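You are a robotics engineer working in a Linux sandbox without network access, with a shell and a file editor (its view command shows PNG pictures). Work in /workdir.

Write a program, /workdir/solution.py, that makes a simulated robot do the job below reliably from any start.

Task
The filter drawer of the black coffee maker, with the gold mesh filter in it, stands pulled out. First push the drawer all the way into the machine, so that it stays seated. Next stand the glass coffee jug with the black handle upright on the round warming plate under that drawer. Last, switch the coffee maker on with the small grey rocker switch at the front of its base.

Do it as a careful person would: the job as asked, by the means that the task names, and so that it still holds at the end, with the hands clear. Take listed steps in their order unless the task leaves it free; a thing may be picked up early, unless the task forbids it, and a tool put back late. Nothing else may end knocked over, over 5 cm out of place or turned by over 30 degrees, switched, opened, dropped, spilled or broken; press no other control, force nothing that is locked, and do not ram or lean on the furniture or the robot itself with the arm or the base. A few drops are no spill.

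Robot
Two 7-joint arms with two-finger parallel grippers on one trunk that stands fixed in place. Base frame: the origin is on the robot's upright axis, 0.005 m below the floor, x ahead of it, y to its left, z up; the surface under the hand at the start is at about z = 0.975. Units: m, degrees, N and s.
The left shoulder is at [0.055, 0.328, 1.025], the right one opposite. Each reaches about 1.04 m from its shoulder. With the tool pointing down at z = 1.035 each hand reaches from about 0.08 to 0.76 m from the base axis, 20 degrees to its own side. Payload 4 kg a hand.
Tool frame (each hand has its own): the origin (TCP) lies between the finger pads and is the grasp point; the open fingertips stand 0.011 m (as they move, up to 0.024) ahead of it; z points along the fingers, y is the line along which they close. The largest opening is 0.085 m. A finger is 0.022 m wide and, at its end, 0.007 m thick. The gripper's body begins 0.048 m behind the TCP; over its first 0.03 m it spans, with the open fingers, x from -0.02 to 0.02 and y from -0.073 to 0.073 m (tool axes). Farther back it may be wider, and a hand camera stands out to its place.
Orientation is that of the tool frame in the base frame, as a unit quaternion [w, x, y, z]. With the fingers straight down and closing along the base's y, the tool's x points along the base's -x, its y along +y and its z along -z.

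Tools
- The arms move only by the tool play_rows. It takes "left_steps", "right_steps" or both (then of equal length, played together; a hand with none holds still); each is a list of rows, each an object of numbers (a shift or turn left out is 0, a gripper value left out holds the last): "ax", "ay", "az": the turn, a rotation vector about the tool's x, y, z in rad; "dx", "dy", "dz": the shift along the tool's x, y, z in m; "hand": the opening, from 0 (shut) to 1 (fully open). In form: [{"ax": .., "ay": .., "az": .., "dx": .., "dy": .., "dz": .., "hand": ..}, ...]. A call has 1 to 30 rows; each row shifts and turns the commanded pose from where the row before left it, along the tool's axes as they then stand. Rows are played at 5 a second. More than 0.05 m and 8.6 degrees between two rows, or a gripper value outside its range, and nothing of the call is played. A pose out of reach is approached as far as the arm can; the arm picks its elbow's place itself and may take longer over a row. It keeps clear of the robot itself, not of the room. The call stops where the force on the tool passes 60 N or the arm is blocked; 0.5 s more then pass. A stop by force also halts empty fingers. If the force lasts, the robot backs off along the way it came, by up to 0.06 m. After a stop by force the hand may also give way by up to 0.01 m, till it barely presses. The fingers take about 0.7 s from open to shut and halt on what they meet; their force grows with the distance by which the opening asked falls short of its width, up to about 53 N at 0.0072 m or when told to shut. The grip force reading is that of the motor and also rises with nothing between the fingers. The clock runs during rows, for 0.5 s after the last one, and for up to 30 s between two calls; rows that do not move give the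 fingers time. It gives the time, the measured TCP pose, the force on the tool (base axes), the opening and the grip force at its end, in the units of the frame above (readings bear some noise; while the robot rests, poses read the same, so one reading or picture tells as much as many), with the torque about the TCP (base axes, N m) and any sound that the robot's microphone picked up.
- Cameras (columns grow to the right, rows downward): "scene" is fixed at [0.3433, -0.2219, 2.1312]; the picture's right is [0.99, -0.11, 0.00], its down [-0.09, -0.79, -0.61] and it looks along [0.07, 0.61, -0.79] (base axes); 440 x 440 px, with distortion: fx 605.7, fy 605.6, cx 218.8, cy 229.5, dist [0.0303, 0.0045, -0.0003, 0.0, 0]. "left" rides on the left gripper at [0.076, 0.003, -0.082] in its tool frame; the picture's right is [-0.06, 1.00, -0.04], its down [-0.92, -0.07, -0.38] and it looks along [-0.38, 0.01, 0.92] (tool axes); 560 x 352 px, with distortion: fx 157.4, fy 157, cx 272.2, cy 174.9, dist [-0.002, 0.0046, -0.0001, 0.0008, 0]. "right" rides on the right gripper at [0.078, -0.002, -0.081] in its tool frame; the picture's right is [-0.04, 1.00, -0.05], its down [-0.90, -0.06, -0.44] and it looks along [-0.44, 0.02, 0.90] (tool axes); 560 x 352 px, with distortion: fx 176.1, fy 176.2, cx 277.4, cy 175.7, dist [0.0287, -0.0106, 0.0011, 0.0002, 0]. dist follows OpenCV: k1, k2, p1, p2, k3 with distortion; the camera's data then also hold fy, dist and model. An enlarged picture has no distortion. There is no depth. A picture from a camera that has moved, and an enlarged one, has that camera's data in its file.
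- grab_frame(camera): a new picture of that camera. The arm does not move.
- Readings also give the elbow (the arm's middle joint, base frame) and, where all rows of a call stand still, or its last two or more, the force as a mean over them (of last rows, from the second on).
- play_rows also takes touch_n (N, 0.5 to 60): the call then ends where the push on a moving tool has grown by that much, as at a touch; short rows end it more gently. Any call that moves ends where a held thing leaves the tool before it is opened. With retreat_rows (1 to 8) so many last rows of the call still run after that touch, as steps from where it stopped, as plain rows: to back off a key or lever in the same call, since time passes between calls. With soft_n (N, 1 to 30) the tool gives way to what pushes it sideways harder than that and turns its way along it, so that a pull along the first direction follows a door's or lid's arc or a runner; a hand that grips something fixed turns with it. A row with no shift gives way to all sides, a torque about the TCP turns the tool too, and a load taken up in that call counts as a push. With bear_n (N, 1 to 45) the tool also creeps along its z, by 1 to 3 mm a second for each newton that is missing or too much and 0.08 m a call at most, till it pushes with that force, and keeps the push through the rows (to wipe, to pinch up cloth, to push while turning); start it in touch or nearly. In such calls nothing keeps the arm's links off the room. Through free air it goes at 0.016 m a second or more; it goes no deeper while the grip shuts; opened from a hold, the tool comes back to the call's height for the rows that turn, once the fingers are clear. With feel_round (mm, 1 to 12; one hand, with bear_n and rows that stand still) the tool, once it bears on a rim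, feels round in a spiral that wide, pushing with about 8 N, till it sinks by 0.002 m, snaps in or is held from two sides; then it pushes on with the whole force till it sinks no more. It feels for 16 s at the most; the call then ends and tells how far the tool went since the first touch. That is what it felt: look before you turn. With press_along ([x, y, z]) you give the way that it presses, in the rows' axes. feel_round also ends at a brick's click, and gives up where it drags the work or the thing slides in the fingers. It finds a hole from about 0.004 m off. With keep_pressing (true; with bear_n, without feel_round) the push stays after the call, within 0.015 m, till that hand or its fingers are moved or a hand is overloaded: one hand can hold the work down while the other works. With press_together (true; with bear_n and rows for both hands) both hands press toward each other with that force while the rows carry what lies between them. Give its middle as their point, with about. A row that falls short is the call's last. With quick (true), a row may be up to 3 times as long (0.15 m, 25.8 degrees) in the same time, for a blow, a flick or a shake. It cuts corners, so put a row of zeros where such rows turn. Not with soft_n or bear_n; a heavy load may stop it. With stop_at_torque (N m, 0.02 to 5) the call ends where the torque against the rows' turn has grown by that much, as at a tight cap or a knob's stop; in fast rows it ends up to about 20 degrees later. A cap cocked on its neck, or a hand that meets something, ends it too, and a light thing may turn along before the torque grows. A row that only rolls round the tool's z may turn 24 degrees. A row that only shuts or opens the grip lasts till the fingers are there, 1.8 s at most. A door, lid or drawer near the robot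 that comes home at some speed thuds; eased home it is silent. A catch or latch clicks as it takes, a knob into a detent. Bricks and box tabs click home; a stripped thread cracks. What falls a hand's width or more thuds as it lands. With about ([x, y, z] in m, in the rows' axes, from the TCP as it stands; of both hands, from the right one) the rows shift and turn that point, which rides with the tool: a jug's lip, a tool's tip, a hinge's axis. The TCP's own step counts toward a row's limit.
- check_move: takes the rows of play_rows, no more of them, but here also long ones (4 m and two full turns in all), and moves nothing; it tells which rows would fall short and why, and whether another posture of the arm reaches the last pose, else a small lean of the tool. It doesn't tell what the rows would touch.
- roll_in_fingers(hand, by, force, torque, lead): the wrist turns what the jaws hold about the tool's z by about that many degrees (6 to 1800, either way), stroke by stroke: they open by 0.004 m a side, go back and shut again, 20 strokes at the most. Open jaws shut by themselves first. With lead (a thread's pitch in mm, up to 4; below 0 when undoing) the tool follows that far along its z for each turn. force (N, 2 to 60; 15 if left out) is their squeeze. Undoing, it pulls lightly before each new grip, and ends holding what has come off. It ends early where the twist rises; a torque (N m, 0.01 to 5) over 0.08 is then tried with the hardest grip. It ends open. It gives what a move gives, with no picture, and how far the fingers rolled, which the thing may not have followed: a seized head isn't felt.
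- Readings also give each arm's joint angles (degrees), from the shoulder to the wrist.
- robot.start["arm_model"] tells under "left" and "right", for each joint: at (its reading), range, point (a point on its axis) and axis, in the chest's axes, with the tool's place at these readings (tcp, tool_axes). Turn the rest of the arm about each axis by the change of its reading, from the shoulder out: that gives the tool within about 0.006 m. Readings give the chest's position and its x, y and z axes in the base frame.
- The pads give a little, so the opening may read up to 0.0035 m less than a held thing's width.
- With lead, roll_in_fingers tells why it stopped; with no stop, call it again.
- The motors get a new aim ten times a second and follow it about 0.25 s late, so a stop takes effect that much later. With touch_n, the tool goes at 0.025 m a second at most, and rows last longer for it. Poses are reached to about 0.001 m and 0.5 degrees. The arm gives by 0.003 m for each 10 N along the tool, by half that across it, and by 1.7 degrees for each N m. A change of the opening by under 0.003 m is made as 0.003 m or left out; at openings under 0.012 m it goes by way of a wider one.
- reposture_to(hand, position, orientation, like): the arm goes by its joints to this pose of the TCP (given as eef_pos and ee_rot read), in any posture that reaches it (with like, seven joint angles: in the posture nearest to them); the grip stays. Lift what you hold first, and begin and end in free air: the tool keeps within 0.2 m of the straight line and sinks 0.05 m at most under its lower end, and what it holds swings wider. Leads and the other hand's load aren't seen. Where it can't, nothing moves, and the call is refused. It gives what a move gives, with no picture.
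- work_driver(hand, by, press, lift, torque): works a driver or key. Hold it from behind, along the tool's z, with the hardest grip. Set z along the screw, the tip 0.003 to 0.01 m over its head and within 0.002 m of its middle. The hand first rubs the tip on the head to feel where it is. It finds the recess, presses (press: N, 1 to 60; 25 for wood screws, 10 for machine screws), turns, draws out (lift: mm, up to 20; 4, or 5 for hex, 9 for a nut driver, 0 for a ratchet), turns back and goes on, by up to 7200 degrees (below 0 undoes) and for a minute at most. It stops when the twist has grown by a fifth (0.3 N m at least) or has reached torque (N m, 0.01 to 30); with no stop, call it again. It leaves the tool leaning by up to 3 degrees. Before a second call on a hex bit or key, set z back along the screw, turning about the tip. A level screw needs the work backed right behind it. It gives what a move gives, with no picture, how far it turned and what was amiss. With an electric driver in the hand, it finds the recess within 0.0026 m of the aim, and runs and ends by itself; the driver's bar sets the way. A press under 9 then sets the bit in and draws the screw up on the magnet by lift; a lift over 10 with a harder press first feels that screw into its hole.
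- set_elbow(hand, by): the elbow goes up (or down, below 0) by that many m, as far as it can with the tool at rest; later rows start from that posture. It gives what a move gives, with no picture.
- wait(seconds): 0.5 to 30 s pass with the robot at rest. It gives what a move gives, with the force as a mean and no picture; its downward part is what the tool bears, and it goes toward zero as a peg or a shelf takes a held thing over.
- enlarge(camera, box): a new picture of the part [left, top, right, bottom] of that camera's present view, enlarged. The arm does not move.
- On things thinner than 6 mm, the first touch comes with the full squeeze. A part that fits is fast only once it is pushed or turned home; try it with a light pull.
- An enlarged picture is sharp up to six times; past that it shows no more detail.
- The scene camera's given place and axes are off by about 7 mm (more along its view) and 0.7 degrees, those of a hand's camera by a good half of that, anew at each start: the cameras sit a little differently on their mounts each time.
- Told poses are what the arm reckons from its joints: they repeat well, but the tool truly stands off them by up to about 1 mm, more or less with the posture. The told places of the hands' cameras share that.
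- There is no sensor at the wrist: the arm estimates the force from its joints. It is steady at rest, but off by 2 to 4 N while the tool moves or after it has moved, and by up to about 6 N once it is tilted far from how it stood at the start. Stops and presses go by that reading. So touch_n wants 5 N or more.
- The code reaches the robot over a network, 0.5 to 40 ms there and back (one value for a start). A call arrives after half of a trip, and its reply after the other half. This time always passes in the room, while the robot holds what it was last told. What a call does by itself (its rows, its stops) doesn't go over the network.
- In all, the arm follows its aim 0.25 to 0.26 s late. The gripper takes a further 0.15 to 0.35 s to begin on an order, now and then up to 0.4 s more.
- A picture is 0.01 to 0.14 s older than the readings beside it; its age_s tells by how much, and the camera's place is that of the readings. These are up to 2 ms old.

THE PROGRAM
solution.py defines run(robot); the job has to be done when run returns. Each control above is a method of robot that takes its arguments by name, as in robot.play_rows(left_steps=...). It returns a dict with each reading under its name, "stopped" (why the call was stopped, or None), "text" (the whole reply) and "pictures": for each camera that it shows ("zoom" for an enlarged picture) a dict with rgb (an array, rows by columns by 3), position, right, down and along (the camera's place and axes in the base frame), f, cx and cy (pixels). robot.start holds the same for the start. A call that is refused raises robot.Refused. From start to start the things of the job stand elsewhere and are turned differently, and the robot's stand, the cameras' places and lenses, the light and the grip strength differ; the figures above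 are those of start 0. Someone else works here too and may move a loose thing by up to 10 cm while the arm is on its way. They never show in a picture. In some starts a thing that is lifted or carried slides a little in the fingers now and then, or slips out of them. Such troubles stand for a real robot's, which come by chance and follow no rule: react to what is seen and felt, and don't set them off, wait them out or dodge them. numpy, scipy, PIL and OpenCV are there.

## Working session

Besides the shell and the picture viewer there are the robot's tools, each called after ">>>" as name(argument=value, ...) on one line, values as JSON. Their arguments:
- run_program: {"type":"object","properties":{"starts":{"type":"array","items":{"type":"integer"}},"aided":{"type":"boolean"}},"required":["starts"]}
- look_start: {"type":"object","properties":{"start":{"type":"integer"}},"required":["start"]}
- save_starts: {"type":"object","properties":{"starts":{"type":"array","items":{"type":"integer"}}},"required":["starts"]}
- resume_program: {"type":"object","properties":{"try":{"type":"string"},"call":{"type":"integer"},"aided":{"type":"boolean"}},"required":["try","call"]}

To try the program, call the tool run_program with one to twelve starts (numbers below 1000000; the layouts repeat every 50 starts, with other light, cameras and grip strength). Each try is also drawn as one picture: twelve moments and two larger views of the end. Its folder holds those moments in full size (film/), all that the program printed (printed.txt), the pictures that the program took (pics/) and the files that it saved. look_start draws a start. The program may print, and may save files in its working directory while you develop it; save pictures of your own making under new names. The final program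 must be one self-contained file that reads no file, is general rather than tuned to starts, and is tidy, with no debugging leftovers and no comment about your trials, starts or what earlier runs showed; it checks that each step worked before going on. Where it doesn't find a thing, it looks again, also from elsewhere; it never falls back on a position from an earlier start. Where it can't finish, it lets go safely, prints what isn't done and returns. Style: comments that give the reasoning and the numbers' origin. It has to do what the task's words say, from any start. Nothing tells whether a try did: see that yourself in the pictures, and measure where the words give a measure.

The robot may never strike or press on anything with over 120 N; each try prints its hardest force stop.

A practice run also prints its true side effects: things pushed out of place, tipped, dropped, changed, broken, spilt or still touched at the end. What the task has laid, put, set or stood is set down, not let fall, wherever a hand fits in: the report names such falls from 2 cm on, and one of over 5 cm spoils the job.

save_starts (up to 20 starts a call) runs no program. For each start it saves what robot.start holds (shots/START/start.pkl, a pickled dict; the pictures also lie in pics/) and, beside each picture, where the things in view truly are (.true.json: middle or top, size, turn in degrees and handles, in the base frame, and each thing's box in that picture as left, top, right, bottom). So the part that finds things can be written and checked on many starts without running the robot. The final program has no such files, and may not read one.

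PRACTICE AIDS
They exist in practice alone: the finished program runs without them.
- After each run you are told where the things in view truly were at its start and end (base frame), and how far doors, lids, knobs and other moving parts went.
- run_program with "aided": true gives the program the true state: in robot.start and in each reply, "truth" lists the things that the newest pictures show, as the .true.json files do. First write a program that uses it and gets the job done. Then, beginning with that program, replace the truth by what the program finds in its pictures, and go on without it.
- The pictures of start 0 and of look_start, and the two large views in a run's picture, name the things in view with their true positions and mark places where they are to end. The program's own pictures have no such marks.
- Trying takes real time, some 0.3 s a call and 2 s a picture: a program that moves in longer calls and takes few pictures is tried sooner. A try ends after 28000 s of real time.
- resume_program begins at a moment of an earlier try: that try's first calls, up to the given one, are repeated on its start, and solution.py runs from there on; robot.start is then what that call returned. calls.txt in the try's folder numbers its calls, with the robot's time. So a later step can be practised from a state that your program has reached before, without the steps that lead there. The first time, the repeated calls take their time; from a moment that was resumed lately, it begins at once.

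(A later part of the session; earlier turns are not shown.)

```bash
cd /workdir && ls && wc -l src/*.py && cat src/p0_head.py && cat src/p1_geom.py
```

```text
__pycache__
dev
pics
runs
shots
solution.py
src
start0
   70 src/p0_head.py
  128 src/p1_geom.py
  292 src/p2_arm.py
  476 src/p3_sight.py
  499 src/p4_job.py
 1465 total
"""Shut the coffee maker's filter drawer, stand the jug on the plate, switch on.

One hand does the whole job. Its camera finds the machine and the jug by
fitting simple solid models to their outlines (Scene), every move is first
played through on a model of the arm (Routes), and every step is checked by
sight before the next one begins (Job).

A pose is [x, y, z, yaw, bank, tilt] in m and degrees: turns about z, then the
new x, then the new y. The things' shapes were measured in rectified close-up
pictures. They are given at nominal size; the actual scale is fitted.
"""
import copy
import itertools
from types import SimpleNamespace

import cv2
import numpy as np
from scipy.linalg import null_space
from scipy.ndimage import grey_dilation, map_coordinates
from scipy.spatial import ConvexHull
from scipy.spatial.distance import cdist
from scipy.spatial.transform import Rotation

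# The machine's frame: origin on the counter under the middle of the warming
# plate, x into the machine, y to the left. Boxes are (low corner, high corner).
BASE = ((-0.0875, -0.159, 0.001), (0.15, 0.0815, 0.0405))
COLUMN = ((0.086, -0.159, 0.035), (0.15, 0.082, 0.34))
TANK = ((-0.0676, -0.155, 0.041), (0.0724, -0.0906, 0.244))
HOUSING = ((-0.073, -0.083, 0.23), (0.14, 0.082, 0.334))    # round the drawer
SHOULDER = ((-0.074, -0.159, 0.279), (0.14, -0.07, 0.334))  # over the tank
LID = ((-0.0785, -0.159, 0.326), (0.15, 0.0815, 0.3595))
DRAWER_FRONT = ((-0.082, -0.0695, 0.2296), (-0.073, 0.0695, 0.3216))
TRAY = ((-0.076, -0.066, 0.229), (0.06, 0.066, 0.27))
PULL = ((-0.113, -0.034, 0.2725), (-0.102, 0.034, 0.2835))  # the drawer's bar handle
PLATE_Z = 0.043
DRAWER_TRAVEL = 0.133
COUNTER_HEIGHT = 0.975  # grows and shrinks with the whole workplace
ROCKER_PIVOT = (-0.094, 0.0, 0.022)
ROCKER_THROW = 12  # degrees to either side; with its top pressed in, it is on
ROCKER_ON = ROCKER_THROW - 2  # less what sight may be off
ROCKER_SPOT = (-0.1015, 0.0, 0.027)  # where it is pressed: 3.5 mm under its top edge

# The kitchen corner round the machine, as zones to keep out of.
CABINET = ((-0.105, -2.0, 0.40), (1.0, 1.0, 2.0))
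KITCHEN = (
    ((-2.0, 0.12, -1.0), (1.0, 1.0, 2.0)),       # side wall
    ((-0.445, -2.0, -1.0), (1.0, 1.0, 0.0)),     # counter
    CABINET,
    ((-0.15, -2.0, 0.40), (1.0, -0.2, 2.0)),     # its handles
    ((-0.42, -2.0, 0.0), (1.0, -0.16, 0.06)),    # drying mat and baking sheets
    ((-0.37, -0.45, 0.0), (-0.09, -0.18, 0.17)),  # pot lid on them
    ((-0.03, -2.0, 0.0), (1.0, -0.16, 0.40)),    # ornaments at the back
    ((-0.26, -2.0, 0.0), (1.0, -0.66, 0.28)),    # glasses and dish rack
)
# Until the machine is found (base frame): all beside the robot's shoulders, and all
# that may stand on a counter at about z = 0.975.
UNSEEN = (((-1.0, 0.47, 0.0), (2.0, 2.0, 3.0)), ((-1.0, -2.0, 0.0), (2.0, -0.47, 3.0)),
          ((0.2, -2.0, 0.0), (2.0, 2.0, 1.15)))
# Where the jug may stand, and how high it reaches, as long as it isn't found.
JUG_ZONE = ((-0.52, -0.25, 0.0), (0.08, 0.12, 0.15))

# The jug's frame: origin in the middle of its foot, x toward the handle.
JUG_HEIGHT = 0.149
RIM_RADIUS = 0.0485  # to the middle of its wall, which is 0.0075 thick
BELLY = ((0.053, 0.0), (0.06, 0.01), (0.067, 0.025), (0.0667, 0.065), (0.0594, 0.095), (0.051, 0.127))
COLLAR = ((0.0528, 0.1245), (0.0521, JUG_HEIGHT))
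HANDLE = ((0.05, 0.0, 0.138), (0.092, 0.0, 0.133), (0.1035, 0.0, 0.123), (0.1043, 0.0, 0.0445))
HANDLE_RADIUS = 0.007

FULL_OPENING = 0.085


class GiveUp(Exception):
    """The job can't go on; the text says why."""


def wrap(degrees):
    return (np.asarray(degrees) + 180.0) % 360.0 - 180.0


def unit(vectors):
    return vectors / np.linalg.norm(vectors, axis=-1, keepdims=True)


def rotation(pose):
    return Rotation.from_euler('ZXY', np.asarray(pose, float)[..., 3:], degrees=True)


def pose_of(position, turn):
    return np.concatenate([position, turn.as_euler('ZXY', degrees=True)], -1)


def tool_pose(position, yaw, pitch):
    """The fingers point to `yaw` and `pitch` below the level, the camera under them."""
    return np.r_[position, yaw, 0.0, 90.0 + pitch]


def place(frame, points):
    """Points that are given in the frame of a pose, seen from outside it."""
    return np.asarray(points) @ rotation(frame).as_matrix().T + frame[:3]


def compose(frame, pose):
    return pose_of(place(frame, pose[:3]), rotation(frame) * rotation(pose))


def inverse(pose):
    back = rotation(pose).inv()
    return pose_of(-back.apply(pose[:3]), back)


def shifted(pose, shift):
    return np.r_[pose[:3] + shift, pose[3:]]


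def raised(pose, height, slant=0.0):
    """The tool at least that high; with a slant it also draws back as it rises."""
    fingers = rotation(pose).apply((0.0, 0.0, slant))
    return shifted(pose, max(height - pose[2], 0.0) * np.r_[-fingers[:2], 1.0])


def backed(pose, distance):
    """The tool drawn back along its fingers."""
    return np.r_[place(pose, (0.0, 0.0, -distance)), pose[3:]]


def difference(goal, start):
    """The change from pose to pose: the shift, and the turn as a rotation vector."""
    turn = (rotation(goal) * rotation(start).inv()).as_rotvec(degrees=True)
    return np.concatenate([goal[..., :3] - start[..., :3], turn], -1)


def changed(pose, change):
    turn = Rotation.from_rotvec(change[..., 3:], degrees=True)
    return pose_of(pose[..., :3] + change[..., :3], turn * rotation(pose))


def extent(change, metres, degrees):
    """How many steps of that length and turn a change of pose is worth."""
    return np.maximum(np.linalg.norm(change[..., :3], axis=-1) / metres,
                      np.linalg.norm(change[..., 3:], axis=-1) / degrees)


def with_radii(centres, radii):
    """Balls: (x, y, z, radius)."""
    return np.concatenate([centres, np.broadcast_to(radii, centres.shape[:-1])[..., None]], -1)


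def beads(start, end, radius, count):
    return with_radii(np.linspace(start, end, count), radius)


def ring(radius, height, count):
    angles = np.linspace(0.0, 2.0 * np.pi, count, endpoint=False)
    return np.c_[radius * np.cos(angles), radius * np.sin(angles), np.full(count, height)]


def box_gaps(balls, boxes):
    """The distance of each ball from each box; below 0 where they overlap."""
    beyond = [np.maximum(boxes[:, 0, i] - balls[..., i, None], balls[..., i, None] - boxes[:, 1, i])
              for i in range(3)]
    outside = np.sqrt(sum(np.maximum(b, 0.0) ** 2 for b in beyond))
    return outside + np.minimum(np.maximum.reduce(beyond), 0.0) - balls[..., 3:]


def ball_gaps(balls, others):
    apart = cdist(balls[..., :3].reshape(-1, 3), others[:, :3])
    return apart.reshape(*balls.shape[:-1], -1) - balls[..., 3:] - others[:, 3]


def tip_reach(opening):
    """How far the fingertips stand ahead of the TCP: they swing on 57.5 mm links."""
    return np.sqrt(0.0575 ** 2 - (opening / 2 - 0.0057) ** 2) - 0.033


def hand_balls(opening):
    """The hand as balls in the tool frame: those of the fingertips, and the rest."""
    tip, tips = tip_reach(opening), []
    rest = [beads((0, 0, -0.088), (0, 0, -0.15), 0.04, 3),                     # body
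            beads((0, 0, -0.19), (0, 0, -0.27), 0.05, 3),                      # wrist
            beads((0.055, 0, -0.11), (0.082, 0, -0.102), 0.028, 2),            # camera
            beads((0.06, -0.025, -0.155), (0.06, 0.025, -0.155), 0.028, 2),    # wrist module
            beads((-0.036, 0, -0.095), (-0.036, 0, -0.11), 0.025, 2)]          # plug
    for side in (-1, 1):
        pad, knuckle = side * (opening / 2 + 0.004), side * (opening / 2 + 0.012)
        tips += [beads((x, pad, tip - 0.004), (x, pad, tip - 0.028), 0.006, 3)
                 for x in (-0.006, 0.006)]
        rest.append(beads((0, knuckle, tip - 0.054), (0, side * 0.05, -0.078), 0.021, 3))
    return np.concatenate(tips), np.concatenate(rest)


def jug_balls(scale):
    """The jug as balls in its own frame; the foot, which touches down, is left out."""
    return scale * np.r_[with_radii(ring(0.032, 0.045, 8), 0.036),
                         with_radii(ring(0.03, 0.09, 6), 0.032),
                         with_radii(ring(0.045, 0.141, 16), 0.009),
                         beads(HANDLE[0], HANDLE[1], 0.008, 4),
                         beads(HANDLE[2], HANDLE[3], 0.008, 7)]
```

```bash
cd /workdir && cat src/p4_job.py
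```

```text
class Mishap(Exception):
    """A try at moving the jug went wrong in a way that can be made good."""


def grasp_at(position, yaw, pitch, thickness, cost):
    """A way to hold the jug: the hand's pose in the jug's frame, and the reverse."""
    hand = tool_pose(position, yaw, pitch)
    return SimpleNamespace(hand=hand, jug=inverse(hand), thickness=thickness, cost=cost)


def placing_grasps(scale):
    """On the handle's bend, which can't pivot between the pads as a straight bar can.

    Steeper than 58 degrees the hand would not pass under the drawer's handle.
    """
    return [grasp_at(scale * np.array((0.105, 0.0, 0.125)), 180, pitch,
                     2 * HANDLE_RADIUS * scale, 0.02 * (45 - pitch))
            for pitch in (45, 39, 30, 20)]


def turning_grasps(scale):
    """From above: on the handle's top bar or, where the hand has no room there, on the rim."""
    bar = [grasp_at(scale * np.array((0.084, 0.0, 0.14)), yaw, pitch,
                    2 * HANDLE_RADIUS * scale, 0.02 * (90 - pitch))
           for yaw in (0, 180) for pitch in (90, 70, 55)]
    rim = [grasp_at(point, 30 * i + side, pitch, 0.007 * scale, 3.0 + 0.05 * (90 - pitch))
           for i, point in enumerate(scale * ring(RIM_RADIUS, JUG_HEIGHT + 0.002, 12)) if i
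           for side in (-90, 90) for pitch in (90, 65, 45)]
    return bar + rim + placing_grasps(scale)


def squeezes(scale):
    """Ways to span the base's front edge, one fingertip on the base and one on the rocker."""
    found, spot = [], scale * np.array(ROCKER_SPOT)
    rolls = np.outer((-1, 1), range(50, 131, 10)).ravel()
    for yaw, pitch, roll in itertools.product(range(-8, 41, 8), (41, 47, 53, 59, 64), rolls):
        turn = Rotation.from_euler('ZYZ', (yaw, 90 + pitch, roll), degrees=True)
        across, closing, _ = turn.as_matrix().T
        closing = closing * np.sign(closing[2])         # from the lower finger to the upper
        leading = 0.011 * across * np.sign(across[0])   # the corner that meets the rocker
        hanging = -0.011 * across * np.sign(across[2])  # the corner that meets the base
        opening = (scale * BASE[1][2] - (spot - leading + hanging)[2]) / closing[2]
        upper_tip = spot - leading + opening * closing
        inset = (upper_tip + hanging)[0] - scale * BASE[0][0]  # of the foothold from the edge
        if 0.002 < inset < 0.019 * scale and closing[0] > 0.6:
            found.append(SimpleNamespace(
                pose=pose_of(upper_tip, turn), closing=closing, opening=opening,
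                cost=2 * closing[1] ** 2 + 1000 * max(0.006 - inset, 0.0)))
    return found


class Job:
    OPENING = 0.05  # leaves 18 mm on each side of the handle
    LIFT = 0.012    # how high the jug's foot is carried over what it crosses
    # Headings of the jug's handle, where 180 is straight out: before the base, and on the
    # plate with their costs. Around 195 the handle hangs over the hand's way to the switch.
    ENTRIES = (180, 195, 210, 225)
    HEADINGS = {172: 0.3, 180: 0.3, 187: 1.0, 195: 4.0, 203: 1.0, 210: 0.0}

    def __init__(self, robot):
        self.arm, self.idle_arm = Arm(robot, 'left'), Arm(robot, 'right')
        self.scene = Scene()
        self.hold = None  # the hand's pose in the frame of the jug that it holds
        self.dead_ends = []  # poses of the jug from which there was no way onto the plate
        self.trail = []   # the poses that the held jug has been carried through

    # ---- getting about and looking

    def routes(self):
        return Routes(self.arm, self.idle_arm, self.scene)

    def travel(self, *poses, **options):
        if not self.arm.move(*poses, **options):
            raise Mishap(self.arm.reply['stopped'])

    def go(self, plan):
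        """Go along the way that plan() gives, to the end of its approach; None if there is none.

        Where the arm does not take the posture that was foreseen, the plan is made anew.
        """
        for _ in range(6):
            way, first = plan(), 1
            if way is None:
                break
            if way.swing:
                index, joints = way.swing
                self.travel(*way.poses[1:index])
                first = index + 1
                if not (self.arm.reposture(way.poses[index], joints)
                        and self.arm.reaches(way.poses[first:])):
                    continue
            index, joints = way.arrival
            self.travel(*way.poses[first:index])
            if index is None or not self.arm.strayed(joints):
                return way
        return None

    def view(self, target, distance, yaw, dip):
        """Bring the camera as near to that view of the target as there is room for."""
        def viewpoint(way):
            far, aside, steeper = way.change
            heading = self.scene.yaw + yaw + aside
            eye = backed(tool_pose(target, heading, dip + steeper), distance + far)[:3]
            # 17 degrees above the tool's axis is the middle of what the fingers leave in view.
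            pose = tool_pose(eye, heading, dip + steeper + 17)
            return np.r_[place(pose, -self.arm.camera), pose[3:]]

        changes = list(itertools.product((0.0, 0.05), (0, -15, 15, -30, 30), (0, -12, 12, -24)))
        def plan():
            routes = self.routes().branch('change', changes, lambda c: np.abs(c) @ (20, 0.04, 0.08))
            return routes.approach(viewpoint, self.arm.opening).best()

        self.go(plan)
        self.arm.grip(FULL_OPENING)  # shut fingers would hide the middle of the view

    def press(self, direction, depth, force):
        """Push on by millimetres till the push has grown by that force, or to that depth."""
        before = self.arm.read('contact_force')
        for _ in range(round(depth / 0.001)):
            going = self.arm.nudge(0.001 * np.asarray(direction))
            if not going or (before - self.arm.read('contact_force')) @ direction > force:
                return True
        return False

    def bear_down(self, free, force, floor):
        """Raise or lower the hand, not under the floor, till it bears down with that force.

        `free` is the force as it was read in free air.
        """
        for _ in range(20):
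            missing = force - (self.arm.read('contact_force') - free)[2]
            # Reaching out like this the arm gives by 0.6 mm or more for each newton.
            sink = min(np.clip(4e-4 * missing, -0.005, 0.005), self.arm.pose[2] - floor)
            if abs(sink) < 0.001 or not self.arm.nudge((0, 0, -sink)):
                break

    def survey(self, outward, pitch):
        """Look for the machine from above the shoulder, where nothing unseen can be in the way."""
        side = 1 if self.arm.side == 'left' else -1

        def lookout(way):  # the wrist is 0.31 m behind the TCP
            return backed(tool_pose(way.wrist * (1, side, 1), outward * side, pitch), -0.31)

        def plan():
            # Straight up first: the fingers may begin beside the jug or in its mouth.
            routes = self.routes().extend(lambda way: raised(way.poses[0], 1.22), FULL_OPENING)
            wrists = corners(((0.08, 0.25, 1.56), (0.13, 0.2, 1.62)))
            routes = routes.branch('wrist', wrists, lambda wrist: 20 * np.abs(wrist - wrists[0]).sum())
            swung = routes.swing(lookout, FULL_OPENING)
            routes.extend(lookout, FULL_OPENING).ways += swung.ways
            return routes.best()

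        if self.go(plan) is None:
            return False
        self.scene.see_pads(self.arm)
        return self.scene.find_machine(self.arm)

    def find_machine(self):
        for outward, pitch, _ in itertools.product((10, -25), (41, 52), 'lr'):
            if self.survey(outward, pitch):
                break
            self.arm, self.idle_arm = self.idle_arm, self.arm
        else:
            raise GiveUp('the coffee maker was not found')
        plate = self.scene.machine[:3]
        if np.linalg.norm(self.idle_arm.points[1] - plate) < np.linalg.norm(self.arm.points[1] - plate):
            self.arm, self.idle_arm = self.idle_arm, self.arm
            self.survey(0, 41)

    def inspect(self, see, what, *views):
        """Look from one view after the other; where all fail, first find the machine afresh."""
        for _ in range(2):
            for target, distance, yaw, dip in views:
                self.view(self.scene.point(*target), distance, yaw, dip)
                if see(self.arm):
                    return
            self.find_machine()
        raise GiveUp(f'{what} could not be made out')

    # ---- the drawer

    def drawer_is_shut(self):
        self.inspect(self.scene.see_machine, 'the drawer', *(
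            ((-0.1, -0.02, 0.15), 0.4, yaw, dip) for yaw, dip in ((25, 28), (38, 38), (12, 20))))
        return self.scene.drawer < 0.004  # what sight may be off

    def pushing_pose(self, way, opening):
        """The shut fingertips on the front of the drawer when it is that far open.

        The fingers pass 4 mm over the drawer's handle, so they can't slip when they bear down.
        """
        scene = self.scene
        yaw, pitch = np.radians((way.yaw, way.pitch))
        (front, _, _), (bar_x, _, bar_z) = DRAWER_FRONT[0], np.mean(PULL, 0)
        # A little to the right, toward the middle of the machine's footprint.
        bar = scene.point(bar_x - opening, -0.012, bar_z)
        # 0.011 and 0.007 are a finger's half width and thickness, 0.0055 is the bar's radius.
        over_bar = bar + (0, 0, (0.011 + 0.0055 * scene.scale) / np.cos(pitch) + 0.004)
        ahead = (scene.scale * (front - bar_x) - 0.007 * np.sin(yaw)) / np.cos(yaw)
        reach = (ahead - 0.011 * np.sin(pitch)) / np.cos(pitch)
        return backed(tool_pose(over_bar, scene.yaw + way.yaw, way.pitch), tip_reach(0.0) - reach)

    def plan_pushing(self):
        opening = self.scene.drawer
        routes = self.routes().branch('yaw', (0, 10, 20, 30), lambda yaw: 0.03 * yaw)
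        routes = routes.branch('pitch', (45, 38, 30, 20), lambda pitch: 0.03 * abs(38 - pitch))
        routes = routes.approach(lambda way: backed(self.pushing_pose(way, opening), 0.06), 0.0)
        routes.extend(lambda way: self.pushing_pose(way, opening), 0.0, touching=True)
        routes.obstacles = self.scene.obstacles(0.0)
        return routes.extend(lambda way: self.pushing_pose(way, 0.0), 0.0, touching=True).best()

    def push_drawer(self):
        """Push the drawer home, bearing down on its handle so that the light machine stays put."""
        arm, scene = self.arm, self.scene
        arm.grip(0.0)
        way = self.go(self.plan_pushing)
        if way is None:
            raise GiveUp('the hand has no way to the drawer')
        scene.see_base(arm, 0.004)
        self.travel(backed(self.pushing_pose(way, scene.drawer), 0.01), touch_n=10)
        free, floor = arm.read('contact_force'), self.pushing_pose(way, 0.0)[2] - 0.018
        self.travel(self.pushing_pose(way, scene.drawer), speed=0.02)
        pushes = [0.0]
        # In three stretches, as the seat moves if the machine slides; the last aims 4 mm past it.
        for rest in (0.06, 0.015, -0.004):
            seat, running = self.pushing_pose(way, 0.0), np.median(pushes[-5:])
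            limit = 40 if rest > 0 else running + 8
            while (left := (seat - arm.pose)[:3] @ scene.inward) > rest and pushes[-1] < limit:
                # A push 0.28 m up tips the machine back, bearing down before its feet tips it
                # forward, and its own weight holds 0.5 N m. Its feet hold 3 N and a fifth of a load.
                balance = (0.28 * pushes[-1] + 0.5) / (0.02 + left)
                self.bear_down(free, np.clip(min(balance, 5 * (pushes[-1] - 3)), 0, 35), floor)
                self.travel(shifted(arm.pose, 0.004 * scene.inward))
                pushes.append((free - arm.read('contact_force')) @ scene.inward)
            scene.estimate.assume('drawer', max(left, 0.0) / scene.scale, 0.004)
            scene.see_base(arm, 0.004)
        self.bear_down(free, 0, floor)
        arm.move(backed(shifted(arm.pose, (0, 0, 0.015)), 0.06), speed=0.05)

    # ---- the jug

    def jug_is_on_plate(self):
        scene = self.scene
        if not (scene.jug_known and scene.jug_in_place(self.arm) or scene.find_jug(self.arm)):
            self.inspect(scene.find_jug, 'an upright jug', *(
                ((x, -0.02, 0.08), 0.32, yaw, dip)
                for x, yaw, dip in ((-0.28, 10, 68), (-0.12, 20, 45), (-0.38, 30, 70), (-0.25, 45, 55))))
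        x, y, z = scene.local(scene.jug[:3])
        return np.hypot(x, y) < 0.012 and z > PLATE_Z / 2

    def routes_to_jug(self, grasps):
        """Ways to take the jug with one of those grasps and to lift it."""
        def taking(way):
            return compose(way.jug, way.grasp.hand)

        routes = self.routes().branch('jug', [self.scene.jug])
        routes = routes.branch('grasp', grasps, lambda grasp: grasp.cost)
        routes = routes.approach(lambda way: backed(taking(way), 0.06), self.OPENING)
        routes.extend(taking, self.OPENING, touching=True).keep(200)
        return self.carried(routes, lambda way: shifted(way.jug, (0, 0, self.LIFT)))

    def carried(self, routes, jug):
        return routes.extend(lambda way: compose(jug(way), way.grasp.hand), self.OPENING, carrying=True)

    def lifted_jug(self, spot, heading):
        return np.r_[self.scene.point(*spot) + (0, 0, self.LIFT), self.scene.yaw + heading, 0, 0]

    def placing_stations(self, way):
        """The jug's poses on its way in: low before the base, raised there, and over the plate."""
        x, y, z = self.scene.local(way.jug[:3])
        # At -0.18 the belly is still 2 cm before the base.
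        return [self.lifted_jug((max(x, -0.22), np.clip(y, -0.05, 0.01), z), way.entry),
                self.lifted_jug((max(x, -0.18), 0, PLATE_Z), way.entry),
                self.lifted_jug((0, 0, PLATE_Z), way.heading)]

    def plan_placing(self):
        routes = self.routes_to_jug(placing_grasps(self.scene.scale)).branch('entry', self.ENTRIES)
        routes = routes.branch('heading', self.HEADINGS, self.HEADINGS.get)
        for i in range(3):
            self.carried(routes, lambda way: self.placing_stations(way)[i])
        return routes.best()

    def staging_poses(self):
        """Lifted poses from which the jug could be put in, and what that would cost.

        They are found backward: by taking the jug off the plate in thought.
        """
        routes = self.routes().branch('heading', self.HEADINGS, self.HEADINGS.get)
        routes = routes.branch('grasp', placing_grasps(self.scene.scale), lambda grasp: grasp.cost)
        routes = routes.swing(
            lambda way: compose(self.lifted_jug((0, 0, PLATE_Z), way.heading), way.grasp.hand),
            self.OPENING, imagined=True).keep(40).branch('entry', self.ENTRIES)
        self.carried(routes, lambda way: self.lifted_jug((-0.18, 0, PLATE_Z), way.entry)).keep(60)
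        routes = routes.branch('spot', list(itertools.product(
            (-0.18, -0.22, -0.27, -0.33), (-0.05, -0.02, 0.01), (0.0,))))
        for way in routes.ways:
            way.jug = shifted(self.lifted_jug(way.spot, way.entry), (0, 0, -self.LIFT))
        self.carried(routes, lambda way: self.placing_stations(way)[0])
        self.carried(routes, lambda way: shifted(way.jug, (0, 0, self.LIFT)))
        routes.extend(lambda way: backed(way.poses[-1], 0.07), self.OPENING, carrying=True)
        best = {}
        for way in routes.keep(None).ways:
            if all(extent(difference(way.jug, jug), 0.015, 10) > 1 for jug in self.dead_ends):
                best.setdefault(way.entry, way)
        return {tuple(shifted(way.jug, (0, 0, self.LIFT))): way.cost for way in best.values()}

    def turning_stations(self, way):
        """The jug's poses: where it has room to turn, half turned, turned, and over its goal."""
        pivot = self.lifted_jug(way.pivot, 0)[:3]
        spin, spot = way.turn
        return [np.r_[position, way.jug[3] + part * spin, 0, 0] for position, part in
                ((pivot, 0.0), (pivot, 0.5), (pivot, 1.0), (pivot if spot is None else spot, 1.0))]

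    def plan_turning(self):
        """Stand the jug where it can be put in from; failing that, turn it part of the way."""
        jug, stagings = self.scene.jug, self.staging_poses()
        routes = self.routes_to_jug(turning_grasps(self.scene.scale)).branch('turn', [(0.0, None)])
        routes = routes.branch('pivot', ((-0.27, -0.05, 0), (-0.27, 0, 0), (-0.35, -0.03, 0), (-0.2, -0.03, 0)))
        self.carried(routes, lambda way: self.turning_stations(way)[0]).keep(300)
        for rest in (0, 50, 110):
            turns = {}
            for staging, cost in stagings.items():
                short = wrap(staging[3] - jug[3])
                for whole in (short, short - np.copysign(360, short)):
                    if abs(whole) >= 1.3 * rest:
                        spin = whole - np.copysign(rest, whole)
                        turns.setdefault((spin, None if rest else staging[:3]), 2 * cost)
            turned = routes.branch('turn', turns, turns.get)
            for i in (1, 2, 3):
                self.carried(turned, lambda way: self.turning_stations(way)[i])
            way = turned.extend(lambda way: backed(way.poses[-1], 0.05), self.OPENING, carrying=True).best()
            if way is not None:
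                return way
        return None

    def take_jug(self, way):
        scene, arm = self.scene, self.arm
        if not scene.jug_in_place(arm):
            raise Mishap('the jug has been moved')
        self.trail = [scene.jug]
        self.travel(compose(scene.jug, way.grasp.hand), touch_n=10)
        arm.grip(0.0)
        if abs(arm.opening - way.grasp.thickness) > 0.004:
            raise Mishap('the fingers missed the jug')
        self.hold = way.grasp.hand
        self.carry(shifted(scene.jug, (0, 0, self.LIFT)))
        self.check_hold()

    def carry(self, jug, **options):
        self.travel(compose(jug, self.hold), speed=0.08, **options)
        self.trail.append(jug)

    def check_hold(self):
        """See how the jug has slid in the fingers; the next move makes up for it."""
        if self.arm.opening < 0.003:
            raise Mishap('the jug slipped out of the fingers')
        seen = self.scene.see_held_jug(self.arm, self.hold)
        self.hold = compose(inverse(self.scene.jug), self.arm.pose)
        return seen

    def set_down(self):
        if self.arm.nudge((0, 0, 0.005 - self.LIFT), speed=0.01, touch_n=7):
            self.press((0, 0, -1), 0.02, 3.5)
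        self.scene.expect_jug(np.r_[compose(self.arm.pose, inverse(self.hold))[:4], 0, 0])

    def release(self):
        self.arm.grip(self.OPENING)
        self.hold, self.trail = None, []
        self.arm.move(backed(self.arm.pose, 0.06), speed=0.08)

    def place_jug(self, way):
        self.take_jug(way)
        before, level, over = self.placing_stations(way)
        self.carry(before)
        for station in (level, over):
            self.carry(station, touch_n=8)
            if not self.check_hold():
                raise Mishap('the jug has slid far in the fingers')
            self.carry(station, touch_n=8)

    def turn_jug(self, way):
        self.take_jug(way)
        for station in self.turning_stations(way):
            self.carry(station)
        self.check_hold()
        self.carry(station)

    def let_go(self):
        """End a hold safely: the jug goes back the way it came and is set down."""
        if self.hold is not None and self.arm.opening > 0.003:
            self.arm.move(*(compose(jug, self.hold) for jug in self.trail[:0:-1]), speed=0.08)
            self.set_down()
        if self.trail:
            self.release()

    def move_jug(self):
        """Put the jug on the plate or, if its handle is out of reach for that, turn it first."""
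        self.arm.grip(self.OPENING)
        way = self.go(self.plan_placing)
        if way is not None:
            self.place_jug(way)
        else:
            self.dead_ends.append(self.scene.jug)
            way = self.go(self.plan_turning)
            if way is None:
                raise GiveUp('the hand has no way to take the jug')
            self.turn_jug(way)
        self.set_down()
        self.release()

    # ---- the switch

    def machine_is_on(self):
        scene = self.scene
        self.inspect(lambda arm: scene.see_base(arm) and scene.see_rocker(arm), 'the switch', *(
            ((-0.09, -0.01, 0.04), 0.25, yaw, dip) for yaw, dip in ((20, 38), (38, 34), (5, 30))))
        return scene.rocker > ROCKER_ON

    def squeezing_pose(self, way, wider, height=0.0):
        """The upper fingertip that high over its foothold, the lower one that far off the rocker."""
        squeeze = way.squeeze
        opening = squeeze.opening + wider
        pose = shifted(squeeze.pose, (0, 0, height) - squeeze.closing * opening / 2)
        return compose(self.scene.machine, backed(pose, tip_reach(opening)))

    def plan_switching(self):
        routes = self.routes().branch('squeeze', squeezes(self.scene.scale), lambda option: option.cost)
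        routes = routes.approach(lambda way: backed(self.squeezing_pose(way, 0.008, 0.005), 0.07), 0.04)
        return routes.extend(lambda way: self.squeezing_pose(way, 0.008), 0.04, touching=True).best()

    def squeeze_rocker(self):
        """Press the rocker by closing the fingers, while the upper one pins the machine down."""
        arm, scene = self.arm, self.scene
        arm.grip(0.04)
        way = self.go(self.plan_switching)
        if way is None:
            raise GiveUp('the hand has no way to the switch')
        contact, closing = way.squeeze.opening, rotation(scene.machine).apply(way.squeeze.closing)
        arm.grip(contact + 0.008)
        scene.see_base(arm, 0.002)
        for _ in range(2):  # the second move makes up for what the first fell short
            self.travel(self.squeezing_pose(way, 0.008, 0.005), touch_n=10)
        free, floor = arm.read('contact_force'), arm.pose[2] - 0.014
        # A rocker that an earlier squeeze left short gets one stroke more than it seems to need.
        strokes = 2 if scene.rocker > 0 else 1
        for opening in contact + np.arange(0.005, -0.017, -0.003):  # the fingers' least step
            self.bear_down(free, np.clip(arm.read('grip_force'), 13, 19), floor)
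            before = arm.opening
            arm.grip(opening)
            pressing = arm.read('grip_force') > 12
            # The hand follows the closing, and rocks about the upper fingertip, which so stays put.
            pose = shifted(arm.pose, closing * (before - arm.opening) / 2)
            fingers = rotation(pose).apply((0, 0, 1))
            rock = 1.5 * pressing * np.cross(fingers, closing)
            lever = closing * arm.opening / 2 + fingers * tip_reach(arm.opening)
            arm.move(changed(pose, np.r_[np.cross(lever, np.radians(rock)), rock]))
            # Closing on against the rocker's stop would drag the upper fingertip off the base.
            strokes -= bool(pressing and scene.see_rocker(arm, 0.001) and scene.rocker > ROCKER_ON)
            if not strokes or arm.opening < contact - 0.011:
                break
        self.bear_down(free, 0, floor)
        arm.grip(contact + 0.008)
        arm.move(backed(arm.pose, 0.06))

    # ---- the whole

    def achieve(self, is_done, attempt, tries):
        """Try till the look shows that it is done."""
        while True:
            try:
                if is_done():
                    return
                if tries > 0:
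                    attempt()
            except Mishap as mishap:
                print(f'Trying again: {mishap}')
                self.let_go()
            tries -= 1
            if tries < 0:
                raise GiveUp('every try failed')


def run(robot):
    job = Job(robot)
    drawer = 'shut the filter drawer', job.drawer_is_shut, job.push_drawer, 3
    jug = 'stand the jug on the warming plate', job.jug_is_on_plate, job.move_jug, 8
    switch = 'switch the coffee maker on', job.machine_is_on, job.squeeze_rocker, 4
    # The first two steps are looked at again in the end, which also takes the hand well away.
    steps = [drawer, jug, switch, drawer, jug]
    try:
        job.find_machine()
        while steps:
            job.achieve(*steps[0][1:])
            del steps[0]
    except (GiveUp, Mishap, robot.Refused) as reason:
        job.let_go()
        print(f'Not done: {"; ".join(step[0] for step in steps[:-2] or steps[:1])} ({reason}).')
```

```bash
cd /workdir && cat src/p2_arm.py
```

```text
class Arm:
    """One arm: its readings, its moves and a model of its joints."""

    def __init__(self, robot, side):
        self.robot, self.side, self.reply = robot, side, robot.start
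        model, chest = robot.start['arm_model'][side], np.array(robot.start['chest position'])
        self.rest, self.limits = np.radians(model['at']), np.radians(model['range']).T
        self.points, self.axes = np.array(model['point']) + chest, unit(np.array(model['axis']))
        self.tcp, self.tool_axes = np.array(model['tcp']) + chest, np.array(model['tool_axes']).T
        self.lens = robot.start['pictures'][side]
        self.camera = place(inverse(self.pose), self.lens['position'])
        self.camera_axes = rotation(self.pose).inv().apply(
            [self.lens[name] for name in ('right', 'down', 'along')])
        self.refused = np.zeros((0, 7))  # postures that the robot would not swing into

    def read(self, name):
        return np.array(self.reply[f'{self.side}_{name}'], float)

    @property
    def pose(self):
        return pose_of(self.read('eef_pos'), Rotation.from_quat(np.roll(self.read('ee_rot'), -1)))

    @property
    def joints(self):
        return np.radians(self.read('joint angles'))

    @property
    def opening(self):
        return float(self.read('gripper_width'))

    def rows(self, poses, metres, degrees):
        """Rows, none longer than that, that lead from here through the poses."""
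        track = [self.pose]
        for goal in poses:
            start = track[-1]
            change = difference(goal, start)
            count = int(np.ceil(extent(change, metres, degrees) - 1e-6))
            track += [changed(start, change * (i + 1) / count) for i in range(count)]
        rows = []
        for start, goal in zip(track, track[1:]):
            step = compose(inverse(start), goal)
            values = np.r_[step[:3], rotation(step).as_rotvec()].tolist()
            rows.append(dict(zip(('dx', 'dy', 'dz', 'ax', 'ay', 'az'), values)))
        return rows

    def play(self, rows, **options):
        """Play the rows, 30 to a call; False if something stopped them."""
        for first in range(0, len(rows), 30):
            steps = {f'{self.side}_steps': rows[first:first + 30]}
            self.reply = self.robot.play_rows(**steps, **options)
            if self.reply['stopped']:
                return False
        return True

    def move(self, *poses, speed=0.15, **options):
        """Go through the poses; a row lasts 0.2 s and may turn by 8.6 degrees."""
        return self.play(self.rows(poses, 0.2 * speed, 7.5), **options)

    def reposture(self, pose, joints):
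        try:
            self.reply = self.robot.reposture_to(
                hand=self.side, position=pose[:3].tolist(), like=np.degrees(joints).tolist(),
                orientation=np.roll(rotation(pose).as_quat(), 1).tolist())
            if not self.reply['stopped']:
                return True
        except self.robot.Refused:
            pass
        self.refused = np.r_[self.refused, [joints]]
        return False

    def nudge(self, shift, **options):
        return self.move(shifted(self.pose, shift), **options)

    def grip(self, opening):
        """Drive the fingers to that opening; the still rows cover their lag."""
        if abs(opening - self.opening) > 0.002:
            self.play([{'hand': opening / FULL_OPENING}] * 3)

    def reaches(self, poses):
        """Ask the robot itself, which also knows where its own body is."""
        rows = self.rows(poses, 0.3, 60.0)[:30]
        return not rows or 'fall short' not in self.robot.check_move(
            **{f'{self.side}_steps': rows})['text']

    def forward(self, joints):
        """For each row of joint angles: the TCP, the tool's axes, the joints' points and axes."""
        turn, shift = np.tile(np.eye(3), (len(joints), 1, 1)), np.zeros((len(joints), 3))
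        points, axes = [], []
        for point, axis, angles in zip(self.points, self.axes, (joints - self.rest).T):
            points.append(turn @ point + shift)
            axes.append(turn @ axis)
            turn = turn @ Rotation.from_rotvec(np.outer(angles, axis)).as_matrix()
            shift = points[-1] - turn @ point
        return turn @ self.tcp + shift, turn @ self.tool_axes, np.stack(points, 1), np.stack(axes, 1)

    def strayed(self, joints):
        """Whether the elbow is 2 cm or more from where those joint angles would put it."""
        elbows = self.forward(np.array([joints, self.joints]))[2][:, 3]
        return np.linalg.norm(elbows[1] - elbows[0]) > 0.02

    def follow(self, joints, poses, limited=True):
        """Follow a small step as the robot does, with the least motion of the joints.

        Gives the new joint angles, and whether each pose was reached.
        """
        wanted, limits = rotation(poses).as_matrix(), self.limits if limited else (-9.0, 9.0)
        for _ in range(4):
            tcp, turn, points, axes = self.forward(joints)
            error = np.c_[poses[:, :3] - tcp, 0.5 * np.cross(turn, wanted, axis=1).sum(2)]
            effect = np.concatenate([np.cross(axes, tcp[:, None] - points), axes], 2)
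            for _ in range(2):  # the second time without the joints that are at a stop
                square = effect.transpose(0, 2, 1) @ effect + 2e-4 * np.eye(6)
                change = (effect @ np.linalg.solve(square, error[..., None]))[..., 0]
                moved = np.clip(joints + np.clip(change, -0.4, 0.4), *limits)
                effect[moved == joints] = 0.0
            joints = moved
        return joints, np.linalg.norm(error * (1, 1, 1, 0.2, 0.2, 0.2), axis=1) < 0.002

    def solve(self, joints, poses):
        """Postures for these poses near the given ones, and whether each is a real one."""
        _, turn, _, axes = self.forward(joints)
        twist = (rotation(poses) * Rotation.from_matrix(turn).inv()).as_rotvec()
        joints = joints + np.outer((twist * axes[:, 6]).sum(1), np.eye(7)[6])  # the last joint first
        for _ in range(5):
            joints, reached = self.follow(joints, poses, limited=False)
        joints = np.radians(wrap(np.degrees(joints)))
        inside = (joints > self.limits[0] + 0.05) & (joints < self.limits[1] - 0.05)
        return joints, reached & inside.all(1)

    def balls(self, joints, riders):
        """For each row of joint angles: the balls that ride on the tool, then the links.

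        The robot picks the elbow's place itself, so the links swell by up to 4 cm toward it.
        """
        tcp, turn, points, _ = self.forward(joints)
        shoulder, elbow, wrist = points[:, 1], points[:, 3], points[:, 5]
        centres = np.concatenate([riders[:, :3] @ turn.transpose(0, 2, 1) + tcp[:, None],
                                  np.linspace(wrist, elbow, 6, axis=1),
                                  np.linspace(elbow, shoulder, 6, axis=1)[:, 1:4]], 1)
        radii = np.r_[riders[:, 3], 0.075, 0.065, 0.07, 0.075, 0.085, 0.11, 0.09, 0.08, 0.07]
        return np.dstack([centres, np.broadcast_to(radii, centres.shape[:2])])


class Routes:
    """Ways for the hand, played through on the model leg by leg.

    A way is a namespace of the choices that make it up, its poses, its cost and
    the joint angles at its end. Ways that leave the arm's reach or come too
    near to anything drop out.
    """
    LEAST_GAP = 0.003  # about what sight and the arm may be off together
    EASY_GAP = 0.025   # anything nearer than this makes a way cost more
    # Postures to search from: the forearm ahead, the upper arm leaning to either side or not.
    SEEDS = [np.radians((turn, lean, turn, 85, -lean * turn / 90, 90, 0))
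             for turn, leans in ((-90, (12, 24, 36)), (90, (12, 24, 36)), (0, (20,)))
             for lean in np.r_[leans, np.negative(leans)]]

    def __init__(self, arm, idle_arm, scene):
        self.arm, self.scene, self.obstacles = arm, scene, scene.obstacles(scene.drawer)
        self.idle = idle_arm.balls(idle_arm.joints[None], hand_balls(FULL_OPENING)[1])[0]
        self.ways = [SimpleNamespace(poses=[arm.pose], joints=arm.joints, cost=0.0,
                                     swing=None, arrival=(None, None))]

    def keep(self, count):
        self.ways = sorted(self.ways, key=lambda way: way.cost)[:count]
        return self

    def branch(self, name, options, cost=lambda option: 0.0):
        """New routes in which every way is split into one for each option."""
        routes = copy.copy(self)
        routes.ways = [SimpleNamespace(**{**vars(way), name: option, 'cost': way.cost + cost(option)})
                       for way in self.ways for option in options]
        return routes

    def gaps(self, balls, with_jug):
        others = np.r_[self.idle, self.scene.jug_obstacle()] if with_jug else self.idle
        gaps = [box_gaps(with_radii(place(inverse(frame), balls[..., :3]), balls[..., 3]), boxes)
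                for frame, boxes in self.obstacles]
        return np.concatenate([*gaps, ball_gaps(balls, others)], -1)

    def gauge(self, balls_now, with_jug):
        """A measure of the least gap round each set of balls. What is near now may stay as near."""
        allowance = np.maximum(0.0, 2 * self.LEAST_GAP - self.gaps(balls_now, with_jug))
        return lambda balls: (self.gaps(balls, with_jug) + allowance).min((1, 2))

    def arm_gauge(self, opening, with_tips=True, with_jug=True):
        hand, hand_now = (np.concatenate(hand_balls(width)[0 if with_tips else 1:])
                          for width in (opening, self.arm.opening))
        gauge = self.gauge(self.arm.balls(self.arm.joints[None], hand_now), with_jug)
        return lambda joints: gauge(self.arm.balls(joints, hand))

    def add_leg(self, goals, joints, steps, advance):
        """Step all ways to their goals. advance(which ways, how far along) gives their gaps."""
        gap, effort = np.full(len(goals), self.EASY_GAP), np.zeros(len(goals))
        for step in range(1, int(steps.max()) + 1):
            going = np.flatnonzero((steps >= step) & (gap >= self.LEAST_GAP))
            if len(going):
                gap[going] = np.minimum(gap[going], advance(going, step / steps[going, None]))
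                # Near a joint's stop or with the wrist straight the arm is hard to foresee.
                at_stop = np.abs(joints[going, None] - self.arm.limits).min((1, 2)) < 0.05
                effort[going] += 1 + 10 * (at_stop | (np.abs(joints[going, 5]) < 0.35))
        costs = 0.03 * effort + 2.0 * (1.0 - gap / self.EASY_GAP) ** 2
        for way, goal, end, cost in zip(self.ways, goals, joints, costs):
            way.poses, way.joints, way.cost = way.poses + [goal], end, way.cost + cost
        self.ways = list(itertools.compress(self.ways, gap >= self.LEAST_GAP))
        return self

    def extend(self, goal, opening, touching=False, carrying=False):
        """Add a straight leg to the pose goal(way).

        While touching, the fingertips may meet things; while carrying, the jug
        rides along as way.grasp holds it.
        """
        if not self.ways:
            return self
        goals = np.array([goal(way) for way in self.ways])
        start = np.array([way.poses[-1] for way in self.ways])
        joints = np.array([way.joints for way in self.ways])
        change = difference(goals, start)
        arm_gap = self.arm_gauge(opening, not (touching or carrying), not carrying)
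        if carrying:
            jug, jug_gap = jug_balls(self.scene.scale), self.gauge(self.scene.jug_obstacle(), False)
            load = np.array([place(way.grasp.jug, jug[:, :3]) for way in self.ways])

        def advance(going, part):
            poses = changed(start[going], part * change[going])
            joints[going], reached = self.arm.follow(joints[going], poses)
            bent = np.abs(joints[going, 5]) > 0.12  # a straight wrist may whirl round
            gap = np.where(reached & bent, arm_gap(joints[going]), 0.0)
            if carrying:
                centres = load[going] @ rotation(poses).inv().as_matrix() + poses[:, None, :3]
                gap = np.minimum(gap, jug_gap(with_radii(centres, jug[:, 3])))
            return gap

        return self.add_leg(goals, joints, np.ceil(extent(change, 0.025, 8.0) - 1e-6), advance)

    def swing(self, goal, opening, imagined=False):
        """Add a leg to goal(way) that goes by the joints, into any posture there.

        An imagined one only tells which postures there are.
        """
        routes = self.branch('seed', self.SEEDS)
        if routes.ways:
            ends, real = self.arm.solve(np.array([way.seed for way in routes.ways]),
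                                        np.array([goal(way) for way in routes.ways]))
            real &= (cdist(ends, self.arm.refused) > 0.4).all(1)
            routes.ways, ends = list(itertools.compress(routes.ways, real)), ends[real]
        if not routes.ways:
            return routes
        start = ends if imagined else np.array([way.joints for way in routes.ways])
        for way, end in zip(routes.ways, ends):
            way.swing = len(way.poses), end
            way.cost += 0.0 if imagined else end[1] ** 2  # an upright upper arm has the most room
        arm_gap, change = self.arm_gauge(opening), ends - start
        return routes.add_leg([goal(way) for way in routes.ways], ends,
                              np.ceil(np.abs(change).max(1) / np.radians(12)),
                              lambda going, part: arm_gap(start[going] + part * change[going]))

    def approach(self, goal, opening):
        """Lead from here to goal(way): straight, over the top, or by way of a place above
        the counter that has room to swing the elbow and to wind the wrist afresh.
        """
        scene, here = self.scene, self.arm.pose
        level = scene.point(0, 0, JUG_HEIGHT)[2] + 0.08

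        # The hand rises and sinks not at all, plumb, or slanting along its fingers.
        rises = ((0.0, 0.0), (level, 0.0), (level, 1.0))
        routes = self.branch('rise', rises).extend(lambda way: raised(here, *way.rise), opening)
        for x, y in ((-0.3, -0.06), (-0.42, -0.17)):
            hub = np.r_[scene.point(x, y, 0)[:2], level]
            leads = copy.copy(self).keep(1).branch('rise', rises)
            leads.extend(lambda way: raised(here, *way.rise), opening)
            leads = leads.branch('hub', [tool_pose(hub, here[3] + turn, pitch)
                                         for turn in (-40, 0, 40) for pitch in (90, 70)])
            for lead in leads.extend(lambda way: way.hub, opening).keep(1).ways:
                swung = self.branch('poses', [lead.poses], lambda poses: lead.cost + 0.5)
                swung = swung.branch('joints', [lead.joints])
                swung = swung.swing(lambda way: tool_pose(hub, goal(way)[3], 90), opening)
                routes.ways += swung.branch('rise', rises[1:]).ways
        routes.extend(lambda way: raised(goal(way), *way.rise), opening).extend(goal, opening)
        for way in routes.ways:
            way.arrival = len(way.poses), way.joints
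        return routes

    def best(self):
        """The cheapest way whose beginning the robot agrees to, or None."""
        for way in self.keep(25).ways:
            if self.arm.reaches(way.poses[1:way.swing[0] if way.swing else None]):
                return way
        return None
```

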